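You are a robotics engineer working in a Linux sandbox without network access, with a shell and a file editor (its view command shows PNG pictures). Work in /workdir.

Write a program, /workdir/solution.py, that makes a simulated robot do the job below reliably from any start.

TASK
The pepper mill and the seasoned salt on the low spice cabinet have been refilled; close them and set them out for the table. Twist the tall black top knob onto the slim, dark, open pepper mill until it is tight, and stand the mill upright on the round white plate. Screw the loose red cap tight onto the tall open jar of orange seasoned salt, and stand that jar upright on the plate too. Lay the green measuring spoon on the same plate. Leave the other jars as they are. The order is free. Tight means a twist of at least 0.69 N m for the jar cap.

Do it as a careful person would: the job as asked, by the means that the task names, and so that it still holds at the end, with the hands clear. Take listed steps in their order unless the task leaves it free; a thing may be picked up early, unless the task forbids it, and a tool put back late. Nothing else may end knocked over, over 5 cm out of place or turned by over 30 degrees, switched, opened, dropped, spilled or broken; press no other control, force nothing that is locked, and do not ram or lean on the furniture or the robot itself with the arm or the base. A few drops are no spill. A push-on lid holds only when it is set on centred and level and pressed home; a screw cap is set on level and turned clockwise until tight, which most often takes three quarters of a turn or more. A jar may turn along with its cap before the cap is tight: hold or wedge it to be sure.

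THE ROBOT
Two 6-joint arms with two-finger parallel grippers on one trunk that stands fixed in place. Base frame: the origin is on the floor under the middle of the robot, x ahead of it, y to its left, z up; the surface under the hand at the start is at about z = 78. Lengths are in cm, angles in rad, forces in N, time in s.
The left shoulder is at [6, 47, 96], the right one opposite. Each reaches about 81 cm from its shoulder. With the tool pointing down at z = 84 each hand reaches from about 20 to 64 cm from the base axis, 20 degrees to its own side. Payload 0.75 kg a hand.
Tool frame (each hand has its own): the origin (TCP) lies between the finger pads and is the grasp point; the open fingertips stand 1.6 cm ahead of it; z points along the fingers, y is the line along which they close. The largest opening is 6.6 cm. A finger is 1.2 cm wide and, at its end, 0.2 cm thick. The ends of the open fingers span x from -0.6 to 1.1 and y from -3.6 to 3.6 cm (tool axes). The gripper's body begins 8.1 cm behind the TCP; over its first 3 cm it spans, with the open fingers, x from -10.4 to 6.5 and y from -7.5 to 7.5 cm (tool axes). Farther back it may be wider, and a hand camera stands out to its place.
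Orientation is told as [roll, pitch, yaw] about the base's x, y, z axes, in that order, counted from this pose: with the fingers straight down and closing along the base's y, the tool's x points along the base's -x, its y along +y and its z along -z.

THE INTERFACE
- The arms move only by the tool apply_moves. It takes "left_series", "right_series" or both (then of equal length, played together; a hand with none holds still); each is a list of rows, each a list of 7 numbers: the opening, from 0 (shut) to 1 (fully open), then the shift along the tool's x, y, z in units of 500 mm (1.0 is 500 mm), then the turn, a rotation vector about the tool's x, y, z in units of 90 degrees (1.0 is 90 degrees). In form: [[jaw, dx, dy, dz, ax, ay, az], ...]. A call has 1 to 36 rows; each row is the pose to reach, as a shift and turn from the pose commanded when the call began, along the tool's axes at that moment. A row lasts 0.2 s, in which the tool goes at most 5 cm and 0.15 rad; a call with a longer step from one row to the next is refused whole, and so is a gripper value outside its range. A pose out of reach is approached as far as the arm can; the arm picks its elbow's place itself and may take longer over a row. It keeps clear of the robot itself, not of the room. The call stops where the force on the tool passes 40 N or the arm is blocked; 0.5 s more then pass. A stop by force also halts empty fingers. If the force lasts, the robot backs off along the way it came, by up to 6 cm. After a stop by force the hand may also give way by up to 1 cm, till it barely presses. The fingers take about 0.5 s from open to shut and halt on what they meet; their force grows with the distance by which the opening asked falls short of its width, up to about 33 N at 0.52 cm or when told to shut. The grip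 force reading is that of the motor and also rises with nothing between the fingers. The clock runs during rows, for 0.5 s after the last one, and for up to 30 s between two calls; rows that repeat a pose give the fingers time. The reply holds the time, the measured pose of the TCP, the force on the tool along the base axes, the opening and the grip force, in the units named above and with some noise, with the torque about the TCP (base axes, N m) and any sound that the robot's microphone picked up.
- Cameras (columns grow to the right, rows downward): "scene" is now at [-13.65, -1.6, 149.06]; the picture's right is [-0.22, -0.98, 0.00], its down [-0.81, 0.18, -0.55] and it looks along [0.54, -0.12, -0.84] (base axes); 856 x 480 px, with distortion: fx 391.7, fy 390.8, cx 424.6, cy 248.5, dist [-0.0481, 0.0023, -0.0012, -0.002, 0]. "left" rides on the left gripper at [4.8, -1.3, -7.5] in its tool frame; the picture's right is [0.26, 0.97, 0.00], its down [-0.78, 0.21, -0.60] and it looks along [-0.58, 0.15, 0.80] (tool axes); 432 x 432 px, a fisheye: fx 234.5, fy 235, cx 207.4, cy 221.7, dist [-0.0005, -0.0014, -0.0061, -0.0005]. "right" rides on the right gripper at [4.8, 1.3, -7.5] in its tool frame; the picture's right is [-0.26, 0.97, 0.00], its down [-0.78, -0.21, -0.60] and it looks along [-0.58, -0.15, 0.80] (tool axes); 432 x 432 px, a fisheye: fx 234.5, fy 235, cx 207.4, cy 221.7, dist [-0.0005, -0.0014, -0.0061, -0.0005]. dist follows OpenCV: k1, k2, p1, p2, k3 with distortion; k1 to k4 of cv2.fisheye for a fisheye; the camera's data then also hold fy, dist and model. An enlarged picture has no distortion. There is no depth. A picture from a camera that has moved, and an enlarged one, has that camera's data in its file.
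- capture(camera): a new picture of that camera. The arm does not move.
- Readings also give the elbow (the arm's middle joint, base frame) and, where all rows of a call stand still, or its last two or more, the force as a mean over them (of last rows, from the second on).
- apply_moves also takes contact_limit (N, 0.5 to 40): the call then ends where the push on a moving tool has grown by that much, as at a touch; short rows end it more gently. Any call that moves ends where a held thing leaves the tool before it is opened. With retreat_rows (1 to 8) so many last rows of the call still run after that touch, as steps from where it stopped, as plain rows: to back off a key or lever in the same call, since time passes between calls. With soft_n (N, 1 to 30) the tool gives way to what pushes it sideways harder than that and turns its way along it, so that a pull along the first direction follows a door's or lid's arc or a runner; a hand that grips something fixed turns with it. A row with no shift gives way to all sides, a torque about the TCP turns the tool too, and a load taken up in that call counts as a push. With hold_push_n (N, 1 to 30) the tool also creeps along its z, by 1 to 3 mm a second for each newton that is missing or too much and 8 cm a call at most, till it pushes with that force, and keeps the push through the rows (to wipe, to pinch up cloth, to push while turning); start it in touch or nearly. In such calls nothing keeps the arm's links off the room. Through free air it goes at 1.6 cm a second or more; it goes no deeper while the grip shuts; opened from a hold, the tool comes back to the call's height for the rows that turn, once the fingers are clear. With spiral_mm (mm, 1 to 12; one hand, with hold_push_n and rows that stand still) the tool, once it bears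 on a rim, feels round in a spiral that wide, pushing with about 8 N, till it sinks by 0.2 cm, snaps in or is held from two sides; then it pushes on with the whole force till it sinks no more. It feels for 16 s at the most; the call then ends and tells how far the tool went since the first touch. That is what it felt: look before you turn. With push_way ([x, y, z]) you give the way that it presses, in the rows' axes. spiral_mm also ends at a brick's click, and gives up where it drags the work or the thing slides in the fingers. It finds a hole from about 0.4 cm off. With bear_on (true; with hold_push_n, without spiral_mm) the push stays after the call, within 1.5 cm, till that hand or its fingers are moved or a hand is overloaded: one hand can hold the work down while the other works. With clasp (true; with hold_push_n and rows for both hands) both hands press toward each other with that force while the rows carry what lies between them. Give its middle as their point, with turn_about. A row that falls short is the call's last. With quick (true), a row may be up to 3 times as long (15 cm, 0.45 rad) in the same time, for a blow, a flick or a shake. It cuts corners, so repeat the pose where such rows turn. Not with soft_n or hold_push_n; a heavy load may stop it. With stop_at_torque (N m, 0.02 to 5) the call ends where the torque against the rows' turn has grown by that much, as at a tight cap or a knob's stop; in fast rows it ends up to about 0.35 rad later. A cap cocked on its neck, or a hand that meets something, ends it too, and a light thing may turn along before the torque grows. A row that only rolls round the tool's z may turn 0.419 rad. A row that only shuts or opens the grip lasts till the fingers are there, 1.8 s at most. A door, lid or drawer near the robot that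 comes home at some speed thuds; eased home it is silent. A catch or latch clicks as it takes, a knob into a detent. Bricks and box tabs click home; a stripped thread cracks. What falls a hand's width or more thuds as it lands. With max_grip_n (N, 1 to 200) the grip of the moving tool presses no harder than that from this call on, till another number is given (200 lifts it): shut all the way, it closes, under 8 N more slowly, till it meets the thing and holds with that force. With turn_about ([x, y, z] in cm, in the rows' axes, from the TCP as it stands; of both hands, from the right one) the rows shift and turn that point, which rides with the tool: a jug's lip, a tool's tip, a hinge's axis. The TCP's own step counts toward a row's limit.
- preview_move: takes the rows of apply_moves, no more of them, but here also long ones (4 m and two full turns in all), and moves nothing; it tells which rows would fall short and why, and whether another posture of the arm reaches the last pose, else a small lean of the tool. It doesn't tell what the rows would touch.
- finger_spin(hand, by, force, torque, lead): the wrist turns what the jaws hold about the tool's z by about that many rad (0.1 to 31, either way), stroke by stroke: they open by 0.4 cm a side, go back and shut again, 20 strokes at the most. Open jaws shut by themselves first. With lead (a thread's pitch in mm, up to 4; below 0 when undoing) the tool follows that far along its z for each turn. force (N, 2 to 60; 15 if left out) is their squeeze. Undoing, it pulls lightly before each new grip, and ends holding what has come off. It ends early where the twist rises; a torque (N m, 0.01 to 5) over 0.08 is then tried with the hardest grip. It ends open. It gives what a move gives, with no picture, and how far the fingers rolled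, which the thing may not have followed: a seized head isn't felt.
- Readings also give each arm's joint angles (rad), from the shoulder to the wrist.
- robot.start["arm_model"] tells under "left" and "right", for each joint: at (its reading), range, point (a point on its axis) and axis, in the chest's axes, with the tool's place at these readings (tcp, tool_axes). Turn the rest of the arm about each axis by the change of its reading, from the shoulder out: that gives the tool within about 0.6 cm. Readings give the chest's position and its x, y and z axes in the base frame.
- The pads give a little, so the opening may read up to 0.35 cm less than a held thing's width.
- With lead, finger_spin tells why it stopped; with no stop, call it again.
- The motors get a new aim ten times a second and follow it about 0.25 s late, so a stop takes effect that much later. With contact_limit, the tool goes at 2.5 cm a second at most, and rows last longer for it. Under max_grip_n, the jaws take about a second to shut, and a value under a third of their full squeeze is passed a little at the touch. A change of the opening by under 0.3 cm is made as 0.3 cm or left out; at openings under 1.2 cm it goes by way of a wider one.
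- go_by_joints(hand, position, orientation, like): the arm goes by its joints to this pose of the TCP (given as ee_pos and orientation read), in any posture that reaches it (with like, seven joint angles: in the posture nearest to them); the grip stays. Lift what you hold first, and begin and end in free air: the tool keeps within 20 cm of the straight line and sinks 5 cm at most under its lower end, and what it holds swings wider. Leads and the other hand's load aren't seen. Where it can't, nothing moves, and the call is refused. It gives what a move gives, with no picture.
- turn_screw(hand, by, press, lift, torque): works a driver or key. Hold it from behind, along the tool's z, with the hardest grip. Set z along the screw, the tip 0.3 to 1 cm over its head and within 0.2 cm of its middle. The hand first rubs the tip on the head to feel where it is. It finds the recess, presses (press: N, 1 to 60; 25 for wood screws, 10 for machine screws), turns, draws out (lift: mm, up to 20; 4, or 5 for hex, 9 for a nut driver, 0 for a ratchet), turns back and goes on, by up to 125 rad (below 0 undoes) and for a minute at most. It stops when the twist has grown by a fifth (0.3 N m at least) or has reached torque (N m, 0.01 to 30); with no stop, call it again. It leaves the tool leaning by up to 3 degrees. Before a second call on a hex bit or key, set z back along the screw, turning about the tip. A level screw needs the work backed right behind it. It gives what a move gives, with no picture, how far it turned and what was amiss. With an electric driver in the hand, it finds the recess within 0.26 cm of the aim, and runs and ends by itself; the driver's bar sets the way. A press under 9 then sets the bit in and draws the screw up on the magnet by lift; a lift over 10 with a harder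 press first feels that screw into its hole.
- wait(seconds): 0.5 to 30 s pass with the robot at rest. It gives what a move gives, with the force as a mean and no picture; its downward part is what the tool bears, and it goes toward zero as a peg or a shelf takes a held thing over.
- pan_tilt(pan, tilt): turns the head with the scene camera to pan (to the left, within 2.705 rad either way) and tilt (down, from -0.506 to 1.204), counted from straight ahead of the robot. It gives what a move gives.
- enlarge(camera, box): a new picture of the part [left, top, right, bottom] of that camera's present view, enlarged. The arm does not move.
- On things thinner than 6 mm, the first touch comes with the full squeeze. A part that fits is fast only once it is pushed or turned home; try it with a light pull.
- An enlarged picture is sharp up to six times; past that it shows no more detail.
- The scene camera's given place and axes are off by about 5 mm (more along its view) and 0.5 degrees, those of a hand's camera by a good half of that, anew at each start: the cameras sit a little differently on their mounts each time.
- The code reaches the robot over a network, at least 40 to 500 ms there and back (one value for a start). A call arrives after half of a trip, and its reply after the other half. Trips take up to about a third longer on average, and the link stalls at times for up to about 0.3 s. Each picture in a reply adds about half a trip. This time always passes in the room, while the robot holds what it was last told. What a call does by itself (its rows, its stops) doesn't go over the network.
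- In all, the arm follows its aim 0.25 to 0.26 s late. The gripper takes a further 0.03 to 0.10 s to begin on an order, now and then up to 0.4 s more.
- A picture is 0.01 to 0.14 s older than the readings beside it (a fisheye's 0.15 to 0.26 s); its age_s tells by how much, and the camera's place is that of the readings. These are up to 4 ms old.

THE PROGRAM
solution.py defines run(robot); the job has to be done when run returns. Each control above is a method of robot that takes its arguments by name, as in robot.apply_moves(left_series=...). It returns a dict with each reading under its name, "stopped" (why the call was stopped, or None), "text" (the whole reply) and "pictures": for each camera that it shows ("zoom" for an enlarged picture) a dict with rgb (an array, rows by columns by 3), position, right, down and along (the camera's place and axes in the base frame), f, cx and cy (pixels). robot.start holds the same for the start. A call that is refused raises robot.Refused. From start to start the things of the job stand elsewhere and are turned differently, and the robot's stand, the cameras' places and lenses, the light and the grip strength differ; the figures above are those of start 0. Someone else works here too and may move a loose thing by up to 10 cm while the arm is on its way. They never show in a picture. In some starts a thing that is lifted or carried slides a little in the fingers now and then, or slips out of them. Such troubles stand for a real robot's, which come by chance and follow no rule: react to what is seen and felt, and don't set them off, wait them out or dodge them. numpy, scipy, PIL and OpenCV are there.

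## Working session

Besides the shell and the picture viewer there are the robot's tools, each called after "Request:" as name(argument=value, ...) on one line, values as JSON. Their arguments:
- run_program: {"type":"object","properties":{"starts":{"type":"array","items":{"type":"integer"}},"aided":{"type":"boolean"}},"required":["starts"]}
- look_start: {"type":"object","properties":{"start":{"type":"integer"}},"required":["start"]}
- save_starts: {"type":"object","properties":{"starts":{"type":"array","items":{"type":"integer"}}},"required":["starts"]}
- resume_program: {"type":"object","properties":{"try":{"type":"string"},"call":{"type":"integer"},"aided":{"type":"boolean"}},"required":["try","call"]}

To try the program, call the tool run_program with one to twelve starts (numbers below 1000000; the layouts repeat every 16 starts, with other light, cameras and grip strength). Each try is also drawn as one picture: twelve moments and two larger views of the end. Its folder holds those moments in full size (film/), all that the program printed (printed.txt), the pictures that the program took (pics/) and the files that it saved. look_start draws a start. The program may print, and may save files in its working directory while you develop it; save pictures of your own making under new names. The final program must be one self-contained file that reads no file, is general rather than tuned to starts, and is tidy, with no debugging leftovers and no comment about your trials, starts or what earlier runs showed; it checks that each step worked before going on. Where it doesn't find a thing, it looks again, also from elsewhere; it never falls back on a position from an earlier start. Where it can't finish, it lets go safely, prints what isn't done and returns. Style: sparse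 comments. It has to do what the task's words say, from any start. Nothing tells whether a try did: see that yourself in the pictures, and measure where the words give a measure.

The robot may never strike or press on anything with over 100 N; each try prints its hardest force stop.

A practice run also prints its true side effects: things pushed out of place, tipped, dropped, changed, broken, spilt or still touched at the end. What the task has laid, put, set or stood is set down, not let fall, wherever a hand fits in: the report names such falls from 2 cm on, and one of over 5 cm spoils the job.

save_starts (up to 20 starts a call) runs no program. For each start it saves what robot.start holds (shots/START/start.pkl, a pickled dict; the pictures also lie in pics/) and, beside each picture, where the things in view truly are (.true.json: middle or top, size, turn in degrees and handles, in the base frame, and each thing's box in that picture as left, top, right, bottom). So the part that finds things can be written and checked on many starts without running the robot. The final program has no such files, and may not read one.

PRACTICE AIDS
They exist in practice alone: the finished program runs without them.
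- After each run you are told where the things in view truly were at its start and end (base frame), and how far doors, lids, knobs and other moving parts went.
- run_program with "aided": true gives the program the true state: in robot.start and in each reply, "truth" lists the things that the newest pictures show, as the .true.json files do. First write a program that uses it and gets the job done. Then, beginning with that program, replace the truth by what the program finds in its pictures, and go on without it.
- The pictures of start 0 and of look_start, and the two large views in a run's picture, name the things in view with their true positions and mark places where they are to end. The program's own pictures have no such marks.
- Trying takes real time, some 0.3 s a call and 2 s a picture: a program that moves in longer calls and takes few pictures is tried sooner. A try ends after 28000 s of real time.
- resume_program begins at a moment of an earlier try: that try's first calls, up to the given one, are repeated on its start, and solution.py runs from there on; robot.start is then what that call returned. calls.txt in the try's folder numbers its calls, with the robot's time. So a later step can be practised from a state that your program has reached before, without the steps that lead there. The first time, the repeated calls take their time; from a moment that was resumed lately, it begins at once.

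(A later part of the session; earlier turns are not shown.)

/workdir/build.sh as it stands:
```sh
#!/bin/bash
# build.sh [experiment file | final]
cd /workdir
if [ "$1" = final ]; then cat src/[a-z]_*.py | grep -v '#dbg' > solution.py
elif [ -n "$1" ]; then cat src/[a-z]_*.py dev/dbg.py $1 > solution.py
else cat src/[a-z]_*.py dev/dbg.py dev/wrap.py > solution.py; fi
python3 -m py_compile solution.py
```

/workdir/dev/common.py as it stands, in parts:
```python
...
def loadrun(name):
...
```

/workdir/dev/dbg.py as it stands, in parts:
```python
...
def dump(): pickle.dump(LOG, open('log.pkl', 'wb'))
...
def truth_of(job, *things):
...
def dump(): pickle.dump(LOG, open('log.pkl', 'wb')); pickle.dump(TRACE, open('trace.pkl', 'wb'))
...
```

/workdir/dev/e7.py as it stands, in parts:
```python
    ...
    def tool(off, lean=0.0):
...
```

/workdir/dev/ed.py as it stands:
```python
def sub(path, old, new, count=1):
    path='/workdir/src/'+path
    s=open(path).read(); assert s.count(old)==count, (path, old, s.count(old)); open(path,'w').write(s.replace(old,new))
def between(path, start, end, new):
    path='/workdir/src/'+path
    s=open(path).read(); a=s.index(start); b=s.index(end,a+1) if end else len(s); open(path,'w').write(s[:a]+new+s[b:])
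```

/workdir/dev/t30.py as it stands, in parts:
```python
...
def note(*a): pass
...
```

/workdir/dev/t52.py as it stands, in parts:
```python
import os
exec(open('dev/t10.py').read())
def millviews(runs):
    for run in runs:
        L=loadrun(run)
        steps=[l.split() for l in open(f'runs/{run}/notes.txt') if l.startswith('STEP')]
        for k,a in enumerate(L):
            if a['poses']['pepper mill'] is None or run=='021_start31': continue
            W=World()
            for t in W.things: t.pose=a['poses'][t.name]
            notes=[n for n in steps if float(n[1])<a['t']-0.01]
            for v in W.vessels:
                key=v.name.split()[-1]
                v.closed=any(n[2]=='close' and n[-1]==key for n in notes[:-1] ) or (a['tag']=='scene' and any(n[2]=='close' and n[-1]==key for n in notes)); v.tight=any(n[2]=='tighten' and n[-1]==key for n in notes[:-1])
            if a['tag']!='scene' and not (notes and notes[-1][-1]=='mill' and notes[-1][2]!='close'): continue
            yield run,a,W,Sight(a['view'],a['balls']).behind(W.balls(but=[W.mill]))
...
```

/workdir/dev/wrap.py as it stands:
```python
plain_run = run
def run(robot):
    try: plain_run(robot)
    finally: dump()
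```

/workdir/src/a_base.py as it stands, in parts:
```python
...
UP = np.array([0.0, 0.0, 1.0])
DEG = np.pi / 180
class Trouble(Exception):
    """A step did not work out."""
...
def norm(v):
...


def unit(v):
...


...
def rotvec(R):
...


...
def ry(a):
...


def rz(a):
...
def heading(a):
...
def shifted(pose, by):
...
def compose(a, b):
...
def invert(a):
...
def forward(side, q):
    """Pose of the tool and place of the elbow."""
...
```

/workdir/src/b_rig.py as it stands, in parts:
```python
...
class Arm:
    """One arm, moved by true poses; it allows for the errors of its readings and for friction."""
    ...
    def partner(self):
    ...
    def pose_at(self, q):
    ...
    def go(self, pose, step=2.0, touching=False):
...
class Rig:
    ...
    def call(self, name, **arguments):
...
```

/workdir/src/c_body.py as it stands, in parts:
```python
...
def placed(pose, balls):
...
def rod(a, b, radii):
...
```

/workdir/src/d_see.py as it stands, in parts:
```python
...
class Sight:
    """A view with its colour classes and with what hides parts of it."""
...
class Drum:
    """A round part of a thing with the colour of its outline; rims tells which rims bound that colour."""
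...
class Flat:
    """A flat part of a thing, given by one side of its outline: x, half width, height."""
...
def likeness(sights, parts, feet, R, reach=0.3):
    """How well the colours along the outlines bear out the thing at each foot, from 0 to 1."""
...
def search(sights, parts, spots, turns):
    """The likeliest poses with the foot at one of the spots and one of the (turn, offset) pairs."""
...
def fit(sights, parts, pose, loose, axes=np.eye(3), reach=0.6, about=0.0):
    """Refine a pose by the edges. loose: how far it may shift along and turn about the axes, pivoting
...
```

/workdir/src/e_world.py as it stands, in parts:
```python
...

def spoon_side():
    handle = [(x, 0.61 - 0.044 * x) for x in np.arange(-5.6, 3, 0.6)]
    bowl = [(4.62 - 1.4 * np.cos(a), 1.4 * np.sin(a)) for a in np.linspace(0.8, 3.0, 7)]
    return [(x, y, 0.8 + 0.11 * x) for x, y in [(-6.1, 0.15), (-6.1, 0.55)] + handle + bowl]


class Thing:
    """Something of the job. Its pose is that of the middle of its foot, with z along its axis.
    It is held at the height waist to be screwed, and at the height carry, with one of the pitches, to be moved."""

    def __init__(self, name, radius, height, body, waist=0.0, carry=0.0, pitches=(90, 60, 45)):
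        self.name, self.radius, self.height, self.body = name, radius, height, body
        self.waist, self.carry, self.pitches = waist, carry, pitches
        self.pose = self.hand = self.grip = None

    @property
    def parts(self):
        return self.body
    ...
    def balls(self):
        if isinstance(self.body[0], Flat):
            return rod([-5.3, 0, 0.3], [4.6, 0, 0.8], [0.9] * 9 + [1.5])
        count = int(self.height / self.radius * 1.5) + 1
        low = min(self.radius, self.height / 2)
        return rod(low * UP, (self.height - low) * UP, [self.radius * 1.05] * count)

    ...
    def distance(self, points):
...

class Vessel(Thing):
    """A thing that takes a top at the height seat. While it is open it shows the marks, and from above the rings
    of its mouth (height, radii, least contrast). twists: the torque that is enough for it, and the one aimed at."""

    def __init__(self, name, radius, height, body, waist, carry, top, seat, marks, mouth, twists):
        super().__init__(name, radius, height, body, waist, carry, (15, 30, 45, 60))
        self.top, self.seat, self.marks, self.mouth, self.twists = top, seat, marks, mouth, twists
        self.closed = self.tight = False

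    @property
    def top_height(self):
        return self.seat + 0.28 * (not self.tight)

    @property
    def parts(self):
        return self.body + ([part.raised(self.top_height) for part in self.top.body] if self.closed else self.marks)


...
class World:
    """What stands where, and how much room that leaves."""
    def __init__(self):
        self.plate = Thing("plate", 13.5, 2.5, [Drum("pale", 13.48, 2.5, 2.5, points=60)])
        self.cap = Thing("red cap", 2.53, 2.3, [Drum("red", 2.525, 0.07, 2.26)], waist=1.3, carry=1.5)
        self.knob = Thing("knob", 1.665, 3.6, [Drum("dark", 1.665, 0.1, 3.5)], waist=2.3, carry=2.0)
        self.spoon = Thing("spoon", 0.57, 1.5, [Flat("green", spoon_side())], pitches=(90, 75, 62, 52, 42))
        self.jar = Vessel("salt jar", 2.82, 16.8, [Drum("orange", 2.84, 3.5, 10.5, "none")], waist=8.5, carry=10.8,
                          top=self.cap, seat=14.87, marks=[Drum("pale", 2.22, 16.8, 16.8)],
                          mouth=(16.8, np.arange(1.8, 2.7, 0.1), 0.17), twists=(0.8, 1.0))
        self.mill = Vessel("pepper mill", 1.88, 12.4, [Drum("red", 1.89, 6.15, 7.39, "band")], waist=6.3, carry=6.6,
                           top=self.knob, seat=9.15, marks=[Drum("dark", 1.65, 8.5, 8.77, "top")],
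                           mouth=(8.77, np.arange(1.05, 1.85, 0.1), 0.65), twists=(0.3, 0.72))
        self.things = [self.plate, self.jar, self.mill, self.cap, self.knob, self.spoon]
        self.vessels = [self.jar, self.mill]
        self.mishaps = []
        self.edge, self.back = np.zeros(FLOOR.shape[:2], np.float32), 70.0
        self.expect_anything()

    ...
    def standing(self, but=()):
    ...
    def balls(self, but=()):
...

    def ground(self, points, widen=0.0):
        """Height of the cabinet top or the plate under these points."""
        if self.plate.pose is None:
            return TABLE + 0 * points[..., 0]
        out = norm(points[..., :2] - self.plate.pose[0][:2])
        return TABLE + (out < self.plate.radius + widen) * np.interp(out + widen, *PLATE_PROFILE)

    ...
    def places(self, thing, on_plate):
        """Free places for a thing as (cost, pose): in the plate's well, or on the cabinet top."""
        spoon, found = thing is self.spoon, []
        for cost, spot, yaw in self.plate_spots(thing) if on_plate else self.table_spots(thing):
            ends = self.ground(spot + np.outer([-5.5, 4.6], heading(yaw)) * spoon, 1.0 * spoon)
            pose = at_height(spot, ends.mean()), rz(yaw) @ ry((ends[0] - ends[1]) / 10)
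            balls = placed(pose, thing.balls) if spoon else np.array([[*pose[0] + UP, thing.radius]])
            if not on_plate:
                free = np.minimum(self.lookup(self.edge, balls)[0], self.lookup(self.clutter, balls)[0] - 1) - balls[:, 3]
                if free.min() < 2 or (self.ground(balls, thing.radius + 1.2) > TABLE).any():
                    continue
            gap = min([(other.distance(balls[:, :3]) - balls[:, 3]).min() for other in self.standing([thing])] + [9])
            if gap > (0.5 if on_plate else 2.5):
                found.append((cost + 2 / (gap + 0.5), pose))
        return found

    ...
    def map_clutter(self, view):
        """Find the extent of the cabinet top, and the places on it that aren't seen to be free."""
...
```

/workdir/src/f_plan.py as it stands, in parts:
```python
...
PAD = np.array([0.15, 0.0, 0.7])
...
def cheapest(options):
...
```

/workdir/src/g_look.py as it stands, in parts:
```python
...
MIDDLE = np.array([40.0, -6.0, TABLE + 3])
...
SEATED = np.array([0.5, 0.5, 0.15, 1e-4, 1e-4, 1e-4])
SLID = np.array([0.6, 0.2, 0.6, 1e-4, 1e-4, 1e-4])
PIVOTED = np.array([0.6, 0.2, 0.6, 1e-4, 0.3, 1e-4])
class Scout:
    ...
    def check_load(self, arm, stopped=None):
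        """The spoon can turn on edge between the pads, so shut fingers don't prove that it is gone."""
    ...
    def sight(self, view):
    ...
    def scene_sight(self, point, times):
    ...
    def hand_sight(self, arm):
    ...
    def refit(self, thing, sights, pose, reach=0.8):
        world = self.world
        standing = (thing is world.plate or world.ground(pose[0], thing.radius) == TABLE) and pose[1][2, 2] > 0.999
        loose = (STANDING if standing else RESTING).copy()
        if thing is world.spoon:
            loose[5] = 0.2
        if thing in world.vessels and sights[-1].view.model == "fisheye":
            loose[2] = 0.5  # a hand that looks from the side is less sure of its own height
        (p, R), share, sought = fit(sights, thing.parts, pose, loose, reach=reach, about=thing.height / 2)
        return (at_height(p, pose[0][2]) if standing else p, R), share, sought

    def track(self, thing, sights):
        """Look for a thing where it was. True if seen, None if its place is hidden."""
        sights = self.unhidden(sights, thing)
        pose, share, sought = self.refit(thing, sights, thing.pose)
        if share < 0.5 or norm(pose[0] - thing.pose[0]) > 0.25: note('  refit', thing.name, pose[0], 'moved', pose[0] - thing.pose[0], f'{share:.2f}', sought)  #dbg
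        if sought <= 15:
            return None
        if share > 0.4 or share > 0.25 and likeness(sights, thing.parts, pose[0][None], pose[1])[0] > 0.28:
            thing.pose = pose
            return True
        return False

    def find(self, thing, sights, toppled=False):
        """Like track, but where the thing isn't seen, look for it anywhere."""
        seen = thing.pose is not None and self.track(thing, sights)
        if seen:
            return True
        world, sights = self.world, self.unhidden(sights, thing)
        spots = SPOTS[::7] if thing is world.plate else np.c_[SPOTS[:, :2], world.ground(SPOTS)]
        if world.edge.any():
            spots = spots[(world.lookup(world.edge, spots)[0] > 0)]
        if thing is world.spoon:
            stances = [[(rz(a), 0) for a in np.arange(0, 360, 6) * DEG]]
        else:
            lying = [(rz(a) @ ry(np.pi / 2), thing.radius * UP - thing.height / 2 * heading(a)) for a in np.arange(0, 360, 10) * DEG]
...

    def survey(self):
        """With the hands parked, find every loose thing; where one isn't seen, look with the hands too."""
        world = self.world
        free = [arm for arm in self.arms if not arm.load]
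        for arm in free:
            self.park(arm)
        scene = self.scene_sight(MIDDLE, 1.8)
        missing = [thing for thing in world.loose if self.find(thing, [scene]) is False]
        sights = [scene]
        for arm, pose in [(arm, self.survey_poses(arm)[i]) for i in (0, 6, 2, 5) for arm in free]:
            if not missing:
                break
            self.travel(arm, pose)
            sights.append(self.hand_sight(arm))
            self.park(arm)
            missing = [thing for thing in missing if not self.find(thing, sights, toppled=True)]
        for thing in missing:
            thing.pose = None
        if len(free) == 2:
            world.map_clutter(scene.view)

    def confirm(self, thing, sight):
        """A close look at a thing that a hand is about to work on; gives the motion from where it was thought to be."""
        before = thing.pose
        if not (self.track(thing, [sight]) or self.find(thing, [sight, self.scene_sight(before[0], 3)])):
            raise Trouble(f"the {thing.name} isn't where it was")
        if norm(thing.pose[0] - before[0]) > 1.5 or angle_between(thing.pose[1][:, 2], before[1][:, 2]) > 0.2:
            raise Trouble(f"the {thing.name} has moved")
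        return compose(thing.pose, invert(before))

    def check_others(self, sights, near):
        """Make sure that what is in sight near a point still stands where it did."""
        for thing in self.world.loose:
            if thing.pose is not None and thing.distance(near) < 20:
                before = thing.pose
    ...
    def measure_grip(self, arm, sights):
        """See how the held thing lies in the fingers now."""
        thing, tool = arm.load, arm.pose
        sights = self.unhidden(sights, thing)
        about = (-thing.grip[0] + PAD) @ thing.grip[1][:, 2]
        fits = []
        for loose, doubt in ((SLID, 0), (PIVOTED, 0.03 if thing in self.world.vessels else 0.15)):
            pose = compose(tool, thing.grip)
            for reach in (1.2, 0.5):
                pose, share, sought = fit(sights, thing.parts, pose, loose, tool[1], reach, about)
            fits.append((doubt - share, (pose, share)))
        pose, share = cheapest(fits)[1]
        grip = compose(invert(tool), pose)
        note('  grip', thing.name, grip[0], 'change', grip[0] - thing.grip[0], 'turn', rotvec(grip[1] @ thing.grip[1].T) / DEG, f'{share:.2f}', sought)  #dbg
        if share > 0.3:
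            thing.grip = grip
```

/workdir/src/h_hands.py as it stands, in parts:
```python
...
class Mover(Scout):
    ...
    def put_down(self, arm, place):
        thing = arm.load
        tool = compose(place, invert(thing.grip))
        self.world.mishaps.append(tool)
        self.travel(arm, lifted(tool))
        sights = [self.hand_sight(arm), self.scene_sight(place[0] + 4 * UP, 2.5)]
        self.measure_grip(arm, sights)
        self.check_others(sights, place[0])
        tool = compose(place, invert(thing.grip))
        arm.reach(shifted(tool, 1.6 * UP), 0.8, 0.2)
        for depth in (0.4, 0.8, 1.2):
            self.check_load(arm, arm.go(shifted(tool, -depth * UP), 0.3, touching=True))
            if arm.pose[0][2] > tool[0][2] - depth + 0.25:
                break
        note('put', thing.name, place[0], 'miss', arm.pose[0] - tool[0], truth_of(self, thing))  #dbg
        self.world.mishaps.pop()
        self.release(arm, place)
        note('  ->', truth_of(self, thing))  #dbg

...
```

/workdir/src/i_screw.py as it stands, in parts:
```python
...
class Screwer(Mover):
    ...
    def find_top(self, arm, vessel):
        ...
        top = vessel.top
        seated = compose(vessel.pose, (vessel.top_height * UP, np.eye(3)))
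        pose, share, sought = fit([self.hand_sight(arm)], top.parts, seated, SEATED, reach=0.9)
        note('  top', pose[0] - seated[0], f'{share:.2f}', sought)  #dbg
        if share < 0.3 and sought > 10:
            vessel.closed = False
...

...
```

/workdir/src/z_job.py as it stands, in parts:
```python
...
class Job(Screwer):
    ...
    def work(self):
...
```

```bash
cd /workdir && python3 - <<'EOF'
exec(open('dev/ed.py').read())
sub('e_world.py', '''        self.pose = self.hand = self.grip = None

''', '''        self.pose = self.hand = self.grip = None
        self.faint = []  # parts that stand out only while it is held up

''')
sub('e_world.py', '''        self.things = [self.plate,''', '''        self.mill.faint = [Drum("dark", 1.89, 1.6, 6.0, "none")]
        self.things = [self.plate,''')
sub('e_world.py', '''    def ground(self, points, widen=0.0):''', '''    def gap(self, balls, but):
        """How far these balls are from the nearest thing."""
        return min([(thing.distance(balls[:, :3]) - balls[:, 3]).min() for thing in self.standing(but)] + [9])

    def ground(self, points, widen=0.0):''')
sub('e_world.py', '''            gap = min([(other.distance(balls[:, :3]) - balls[:, 3]).min() for other in self.standing([thing])] + [9])
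''', '''            gap = self.gap(balls, [thing])
''')
between('g_look.py', '''        if thing is world.spoon:
            stances''', '    def survey(self):', '''        if thing is world.spoon:
            stances = [(0.68, [(rz(a), 0) for a in np.arange(0, 360, 6) * DEG])]
        else:
            lying = [(rz(a) @ ry(np.pi / 2), thing.radius * UP - thing.height / 2 * heading(a))
                     for a in np.arange(0, 360, 10) * DEG]
            stances = [(0.68, [(np.eye(3), 0)])] + [(0.95, lying)] * (toppled and thing is not world.plate)
        for enough, turns in stances:
            for score, pose in search(sights, thing.parts, spots, turns)[:2]:
                pose, share, sought = self.refit(thing, sights, pose, 1.0)
                score = likeness(sights, thing.parts, pose[0][None], pose[1])[0]
                free = thing is world.plate or world.gap(placed(pose, thing.balls), [thing]) > -1.2
                note('  search', thing.name, pose[0], pose[1][:, 2], f'{score:.2f} {share:.2f}', sought, free)  #dbg
                if free and score > 0.28 and share > 0.3 and score + share > enough and sought > 15:
                    thing.pose = pose
                    return True
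        return seen

    def fit_top(self, vessel, sights):
        seated = compose(vessel.pose, (vessel.top_height * UP, np.eye(3)))
        return fit(sights, vessel.top.parts, seated, SEATED, reach=0.9)

    def check_tops(self, missing, sights):
        """A top that is nowhere else may sit on its vessel; a vessel that isn't found may have lost its loose top."""
        for vessel in self.world.vessels:
            if vessel.top in missing and vessel in self.world.standing(but=missing) and self.fit_top(vessel, sights)[1] > 0.4:
                vessel.closed = True
                missing.remove(vessel.top)
            elif vessel in missing and vessel.closed and not vessel.tight and self.find(vessel.top, sights, toppled=True):
                vessel.closed = False

''')
sub('g_look.py', '''            if not missing:
                break
''', '''            self.check_tops(missing, sights)
            if not missing:
                break
''')
sub('g_look.py', '''            raise Trouble(f"the {thing.name} has moved")
        return compose(thing.pose, invert(before))
''', '''            raise Trouble(f"the {thing.name} has moved")
        if thing in self.world.vessels and thing.upright:
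            # From the side, the hand judges the distance less well than the head did.
            ahead = unit((before[0] - sight.view.p) * [1, 1, 0])
            thing.pose = shifted(thing.pose, 0.7 * ((before[0] - thing.pose[0]) @ ahead) * ahead)
        return compose(thing.pose, invert(before))
''')
between('g_look.py', '        about = (-thing.grip[0] + PAD)', '        grip = compose(invert(tool), pose)', '''        p, R = compose(tool, thing.grip)
        about = (PAD - thing.grip[0]) @ thing.grip[1][:, 2]
        slides = np.arange(-4, 4.1, 0.2) * (thing.height > 4 or thing is self.world.spoon)
        feet = p + np.outer(slides, R[:, 0 if thing is self.world.spoon else 2])
        fits = []
        for foot in (p, feet[(likeness(sights, thing.parts, feet, R) - 0.02 * np.abs(slides)).argmax()]):
            for loose, doubt in ((SLID, 0), (PIVOTED, 0.13)):
                pose = foot, R
                for reach in (1.0, 0.4):
                    pose, share, sought = fit(sights, thing.parts + thing.faint, pose, loose, tool[1], reach, about)
                fits.append((doubt + 0.03 * norm(pose[0] - p) - share, (pose, share)))
        pose, share = cheapest(fits)[1]
''')
between('i_screw.py', '        seated = compose(vessel.pose, (vessel.top_height', '        if share < 0.3 and sought > 10:', '''        pose, share, sought = self.fit_top(vessel, [self.hand_sight(arm)])
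        note('  top', pose[0] - vessel.pose[0], f'{share:.2f}', sought)  #dbg
''')
between('h_hands.py', '        arm.reach(shifted(tool, 1.6 * UP), 0.8, 0.2)', "        note('put'", '''        arm.reach(shifted(tool, 3.4 * UP), 0.8, 0.2)
        for up in (2.4, 1.4, 0.5, -0.4, -0.8, -1.2):
            self.check_load(arm, arm.go(shifted(tool, up * UP), 0.4 if up > 0 else 0.3, touching=True))
            if arm.pose[0][2] > tool[0][2] + up + (0.7 if up > 0 else 0.25):
                break
''')
EOF
sed -n '/def survey(self)/,$p' src/g_look.py
```

```text
    def survey(self):
        """With the hands parked, find every loose thing; where one isn't seen, look with the hands too."""
        world = self.world
        free = [arm for arm in self.arms if not arm.load]
        for arm in free:
            self.park(arm)
        scene = self.scene_sight(MIDDLE, 1.8)
        missing = [thing for thing in world.loose if self.find(thing, [scene]) is False]
        sights = [scene]
        for arm, pose in [(arm, self.survey_poses(arm)[i]) for i in (0, 6, 2, 5) for arm in free]:
            self.check_tops(missing, sights)
            if not missing:
                break
            self.travel(arm, pose)
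            sights.append(self.hand_sight(arm))
            self.park(arm)
            missing = [thing for thing in missing if not self.find(thing, sights, toppled=True)]
        for thing in missing:
            thing.pose = None
        if len(free) == 2:
            world.map_clutter(scene.view)

    def confirm(self, thing, sight):
        """A close look at a thing that a hand is about to work on; gives the motion from where it was thought to be."""
        before = thing.pose
        if not (self.track(thing, [sight]) or self.find(thing, [sight, self.scene_sight(before[0], 3)])):
            raise Trouble(f"the {thing.name} isn't where it was")
        if norm(thing.pose[0] - before[0]) > 1.5 or angle_between(thing.pose[1][:, 2], before[1][:, 2]) > 0.2:
            raise Trouble(f"the {thing.name} has moved")
        if thing in self.world.vessels and thing.upright:
            # From the side, the hand judges the distance less well than the head did.
            ahead = unit((before[0] - sight.view.p) * [1, 1, 0])
            thing.pose = shifted(thing.pose, 0.7 * ((before[0] - thing.pose[0]) @ ahead) * ahead)
        return compose(thing.pose, invert(before))

    def check_others(self, sights, near):
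        """Make sure that what is in sight near a point still stands where it did."""
        for thing in self.world.loose:
            if thing.pose is not None and thing.distance(near) < 20:
                before = thing.pose
                if self.find(thing, sights) is False or norm(thing.pose[0] - before[0]) > 1.2:
                    raise Trouble(f"the {thing.name} has moved")

    def measure_grip(self, arm, sights):
        """See how the held thing lies in the fingers now."""
        thing, tool = arm.load, arm.pose
        sights = self.unhidden(sights, thing)
        p, R = compose(tool, thing.grip)
        about = (PAD - thing.grip[0]) @ thing.grip[1][:, 2]
        slides = np.arange(-4, 4.1, 0.2) * (thing.height > 4 or thing is self.world.spoon)
        feet = p + np.outer(slides, R[:, 0 if thing is self.world.spoon else 2])
        fits = []
        for foot in (p, feet[(likeness(sights, thing.parts, feet, R) - 0.02 * np.abs(slides)).argmax()]):
            for loose, doubt in ((SLID, 0), (PIVOTED, 0.13)):
                pose = foot, R
                for reach in (1.0, 0.4):
                    pose, share, sought = fit(sights, thing.parts + thing.faint, pose, loose, tool[1], reach, about)
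                fits.append((doubt + 0.03 * norm(pose[0] - p) - share, (pose, share)))
        pose, share = cheapest(fits)[1]
        grip = compose(invert(tool), pose)
        note('  grip', thing.name, grip[0], 'change', grip[0] - thing.grip[0], 'turn', rotvec(grip[1] @ thing.grip[1].T) / DEG, f'{share:.2f}', sought)  #dbg
        if share > 0.3:
            thing.grip = grip
```

```bash
cd /workdir && python3 - <<'EOF'
exec(open('dev/ed.py').read())
between('e_world.py', 'def spoon_side():', 'class Thing:', '')
sub('e_world.py', '''        self.faint = []  # parts that stand out only while it is held up
''', '''        self.faint = []  # parts that stand out only while it is held up
        self.slide = min(height / 3, 4) * UP  # how far it may slide in the fingers
''')
sub('e_world.py', '''        if isinstance(self.body[0], Flat):
            return rod([-5.3, 0, 0.3], [4.6, 0, 0.8], [0.9] * 9 + [1.5])
''', '')
sub('e_world.py', '''        if isinstance(self.body[0], Flat):
            return (norm(local[..., None, :] - self.balls[:, :3]) - self.balls[:, 3]).min(-1)
''', '')
sub('e_world.py', '''class Vessel(Thing):''', '''class Spoon(Thing):
    """Its x runs along the handle to the bowl; its radius is half the width of the handle."""

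    balls = rod([-5.3, 0, 0.3], [4.6, 0, 0.8], [0.9] * 9 + [1.5])

    def __init__(self):
        handle = [(x, 0.61 - 0.044 * x) for x in np.arange(-5.6, 3, 0.6)]
        bowl = [(4.62 - 1.4 * np.cos(a), 1.4 * np.sin(a)) for a in np.linspace(0.8, 3.0, 7)]
        side = [(x, y, 0.8 + 0.11 * x) for x, y in [(-6.1, 0.15), (-6.1, 0.55)] + handle + bowl]
        super().__init__("spoon", 0.57, 1.5, [Flat("green", side)], pitches=(90, 75, 62, 52, 42))
        self.slide = np.array([4.0, 0, 0])

    def distance(self, points):
        balls = placed(self.pose, self.balls)
        return (norm(points[..., None, :] - balls[:, :3]) - balls[:, 3]).min(-1)


class Vessel(Thing):''')
sub('e_world.py', '''Thing("spoon", 0.57, 1.5, [Flat("green", spoon_side())], pitches=(90, 75, 62, 52, 42))''', 'Spoon()')
between('g_look.py', '    def check_tops(self', '    def survey(self):', '')
sub('g_look.py', '''            self.check_tops(missing, sights)
''', '')
sub('g_look.py', '''        scene = self.scene_sight(MIDDLE, 1.8)
        missing = [thing for thing in world.loose if self.find(thing, [scene]) is False]
        sights = [scene]
''', '''        sights = [self.scene_sight(MIDDLE, 1.8)]
        missing = [thing for thing in world.loose if self.find(thing, sights) is False]
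''')
sub('g_look.py', '''            thing.pose = None
        if len(free) == 2:
            world.map_clutter(scene.view)
''', '''            thing.pose = None
        for vessel in world.vessels:
            # A vessel that isn't found may have lost its loose top; a top that isn't found may sit on its vessel.
            if vessel in missing:
                vessel.closed = vessel.tight
            elif vessel.top in missing and not vessel.hand:
                vessel.closed = self.fit_top(vessel, sights)[1] > 0.35
        if len(free) == 2:
            world.map_clutter(sights[0].view)
''')
sub('g_look.py', '''        slides = np.arange(-4, 4.1, 0.2) * (thing.height > 4 or thing is self.world.spoon)
        feet = p + np.outer(slides, R[:, 0 if thing is self.world.spoon else 2])
        fits = []
        for foot in (p, feet[(likeness(sights, thing.parts, feet, R) - 0.02 * np.abs(slides)).argmax()]):
''', '''        feet = p + np.outer(np.linspace(-1, 1, 41), R @ thing.slide)
        fits = []
        for foot in (p, feet[(likeness(sights, thing.parts, feet, R) - 0.02 * norm(feet - p)).argmax()]):
''')
EOF
./build.sh; cat > dev/t53.py <<'EOF'
import os
exec(open('dev/t10.py').read())
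def note(*a): print(*a)
class S0(Scout):
    def __init__(s): s.world=World(); s.arms=[]
L=loadrun('021_start31')
def at(t0,t1): return [l for l in L if t0<=l['t']<=t1]
for t0,t1 in ((138,149),(260,286),(340,364),(509,530)):
    s=S0(); ls=at(t0,t1); print('==',[(l['tag'],l['t']) for l in ls])
    for t in s.world.things: t.pose=ls[-1]['poses'][t.name]
    if t0>300: s.world.jar.closed=True
    s.world.mill.pose=None
    s.world.map_clutter(at(138,139)[0]['view'])
    if t0>500: ls=ls[-2:]
    print(s.find(s.world.mill,[Sight(l['view'],l['balls']) for l in ls],True))
EOF
python3 dev/t53.py
```

```text
== [('scene', 138.2), ('left', 144.4)]
  search pepper mill [ 44.39 -35.06  78.  ] [0. 0. 1.] 0.12 0.20 36 True
  search pepper mill [39.29 22.63 79.47] [-0.78 -0.63  0.  ] 0.44 0.34 24 False
  search pepper mill [35.98 25.08 79.63] [-0.37 -0.93  0.  ] 0.44 0.34 27 False
False
== [('scene', 276.2), ('left', 281.8)]
  search pepper mill [ 44.44 -35.13  78.  ] [0. 0. 1.] 0.11 0.20 36 True
  search pepper mill [ 34.24 -11.03  79.54] [-0.66  0.76  0.  ] 0.42 0.47 29 False
  search pepper mill [ 34.95 -10.22  79.59] [-0.75  0.67  0.  ] 0.40 0.44 29 False
False
== [('left', 350.0), ('scene', 354.3), ('left', 360.0)]
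  search pepper mill [ 44.41 -35.08  78.  ] [0. 0. 1.] 0.12 0.20 36 True
  search pepper mill [42.33 17.3  79.83] [-0.28 -0.96  0.  ] 0.29 0.35 32 True
  search pepper mill [42.62 17.21 79.82] [-0.31 -0.95  0.  ] 0.29 0.36 31 True
False
== [('left', 509.2), ('scene', 509.2), ('scene', 509.2), ('right', 516.3), ('left', 524.3), ('scene', 524.3)]
  search pepper mill [ 44.69 -33.63  78.  ] [ 0. -0.  1.] 0.20 0.20 25 True
  search pepper mill [37.98 14.98 79.93] [ 0.98  0.2  -0.01] 0.65 0.77 34 True
True
```

```bash
cd /workdir && grep -B3 -A8 'TROUBLE' runs/020_start8/notes.txt | cut -c1-220; cat > dev/e10.py <<'EOF'

SCENARIOS = [("salt jar", 3.0), ("salt jar", 12.0), ("pepper mill", 3.0), ("pepper mill", 12.0), ("red cap", 9.0), ("knob", 9.0), ("knob", 3.0), ("spoon", 14.0)]
plain_send = Arm.send
STATE = {}
def send(self, aims):
    name, far = STATE['scenario']
    if self.load and self.load.name == name and not STATE.get('done') and self.opening == 0:
        origin = STATE.setdefault('origin', self.pose[0]) if not STATE.get('holding_only') else self.pose[0]
        for k, q in enumerate(aims):
            if norm(self.pose_at(q)[0] - origin) > far:
                if k > 2: plain_send(self, aims[:k - 2])
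                p0, R0, _ = forward(self.side, self.commanded)
                part = aims[max(k - 2, 0) if k > 2 else 0:k + 3]
                rows = []
                for i, q in enumerate(part):
                    p, R, _ = forward(self.side, q)
                    rows.append([min(1, (2 * self.load.radius + 1.2) / 6.6) * (i >= 2), *(R0.T @ (p - p0) / 50), *(rotvec(R0.T @ R) / (np.pi / 2))])
                self.rig.call("apply_moves", **{f"{self.side}_series": np.round(rows, 6).tolist()})
                self.commanded = part[-1]
                STATE['done'] = True
                self.rig.call("wait", seconds=1.0)
                note('FORCED DROP', name, self.pose[0], truth_of(STATE['job'], self.load))
                print('forced drop', name, far)
                return "the thing left the tool"
    elif not self.load and not self.partner.load:
        STATE.pop('origin', None)
    return plain_send(self, aims)
Arm.send = send
def run(robot):
    STATE['scenario'] = SCENARIOS[int(robot.start['pictures']['scene']['rgb'].astype(int).sum()) % len(SCENARIOS)]
    STATE['job'] = job = Job(robot)
    try: job.work()
    finally: dump()
EOF
./build.sh dev/e10.py
```

```text
  refit spoon [ 27.31 -22.65  78.  ] moved [-0.34  0.08  0.  ] 0.81 48
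grasp spoon right pitch 62 miss [0.03 0.04 0.08] width 1.04 spoon [27.5, -22.8, 78.4] yaw 13 tilt 6
  !! 319.9 apply_moves stopped in row 6 (right hand): the held thing left the tool; the commanded pose is now the measured one
TROUBLE 319.9 the spoon slipped out of the right hand
  search spoon [ 27.16 -22.9   78.  ] [-0.  0.  1.] 0.61 0.78 44
STEP 328.8 tighten salt jar
  refit salt jar [33.93 10.28 78.  ] moved [-0.01  0.29  0.  ] 0.58 48
grasp salt jar right pitch 10 miss [-0.05  0.13  0.09] width 5.45 salt jar [34.0, 10.1, 86.4] yaw -89 tilt 0
  top [-0.11 -0.16 -0.03] 0.78 27
stroke 4.88 33.2 idle 0.02 red cap [34.0, 10.2, 94.3] yaw 103 tilt 1 | salt jar [34.0, 10.3, 86.4] yaw -89 tilt 0
  -> True 264 [0.05 0.01 0.02 0.03 0.06 0.03 0.39 0.49 0.68 0.77 0.99 1.16] red cap [34.1, 10.2, 94.0] yaw -156 tilt 0 | salt jar [34.1, 10.2, 86.4] yaw -89 tilt 0
make way ('spoon', 'right', array([ 32., -23.,  78.])) 17.7 from 56.0
```

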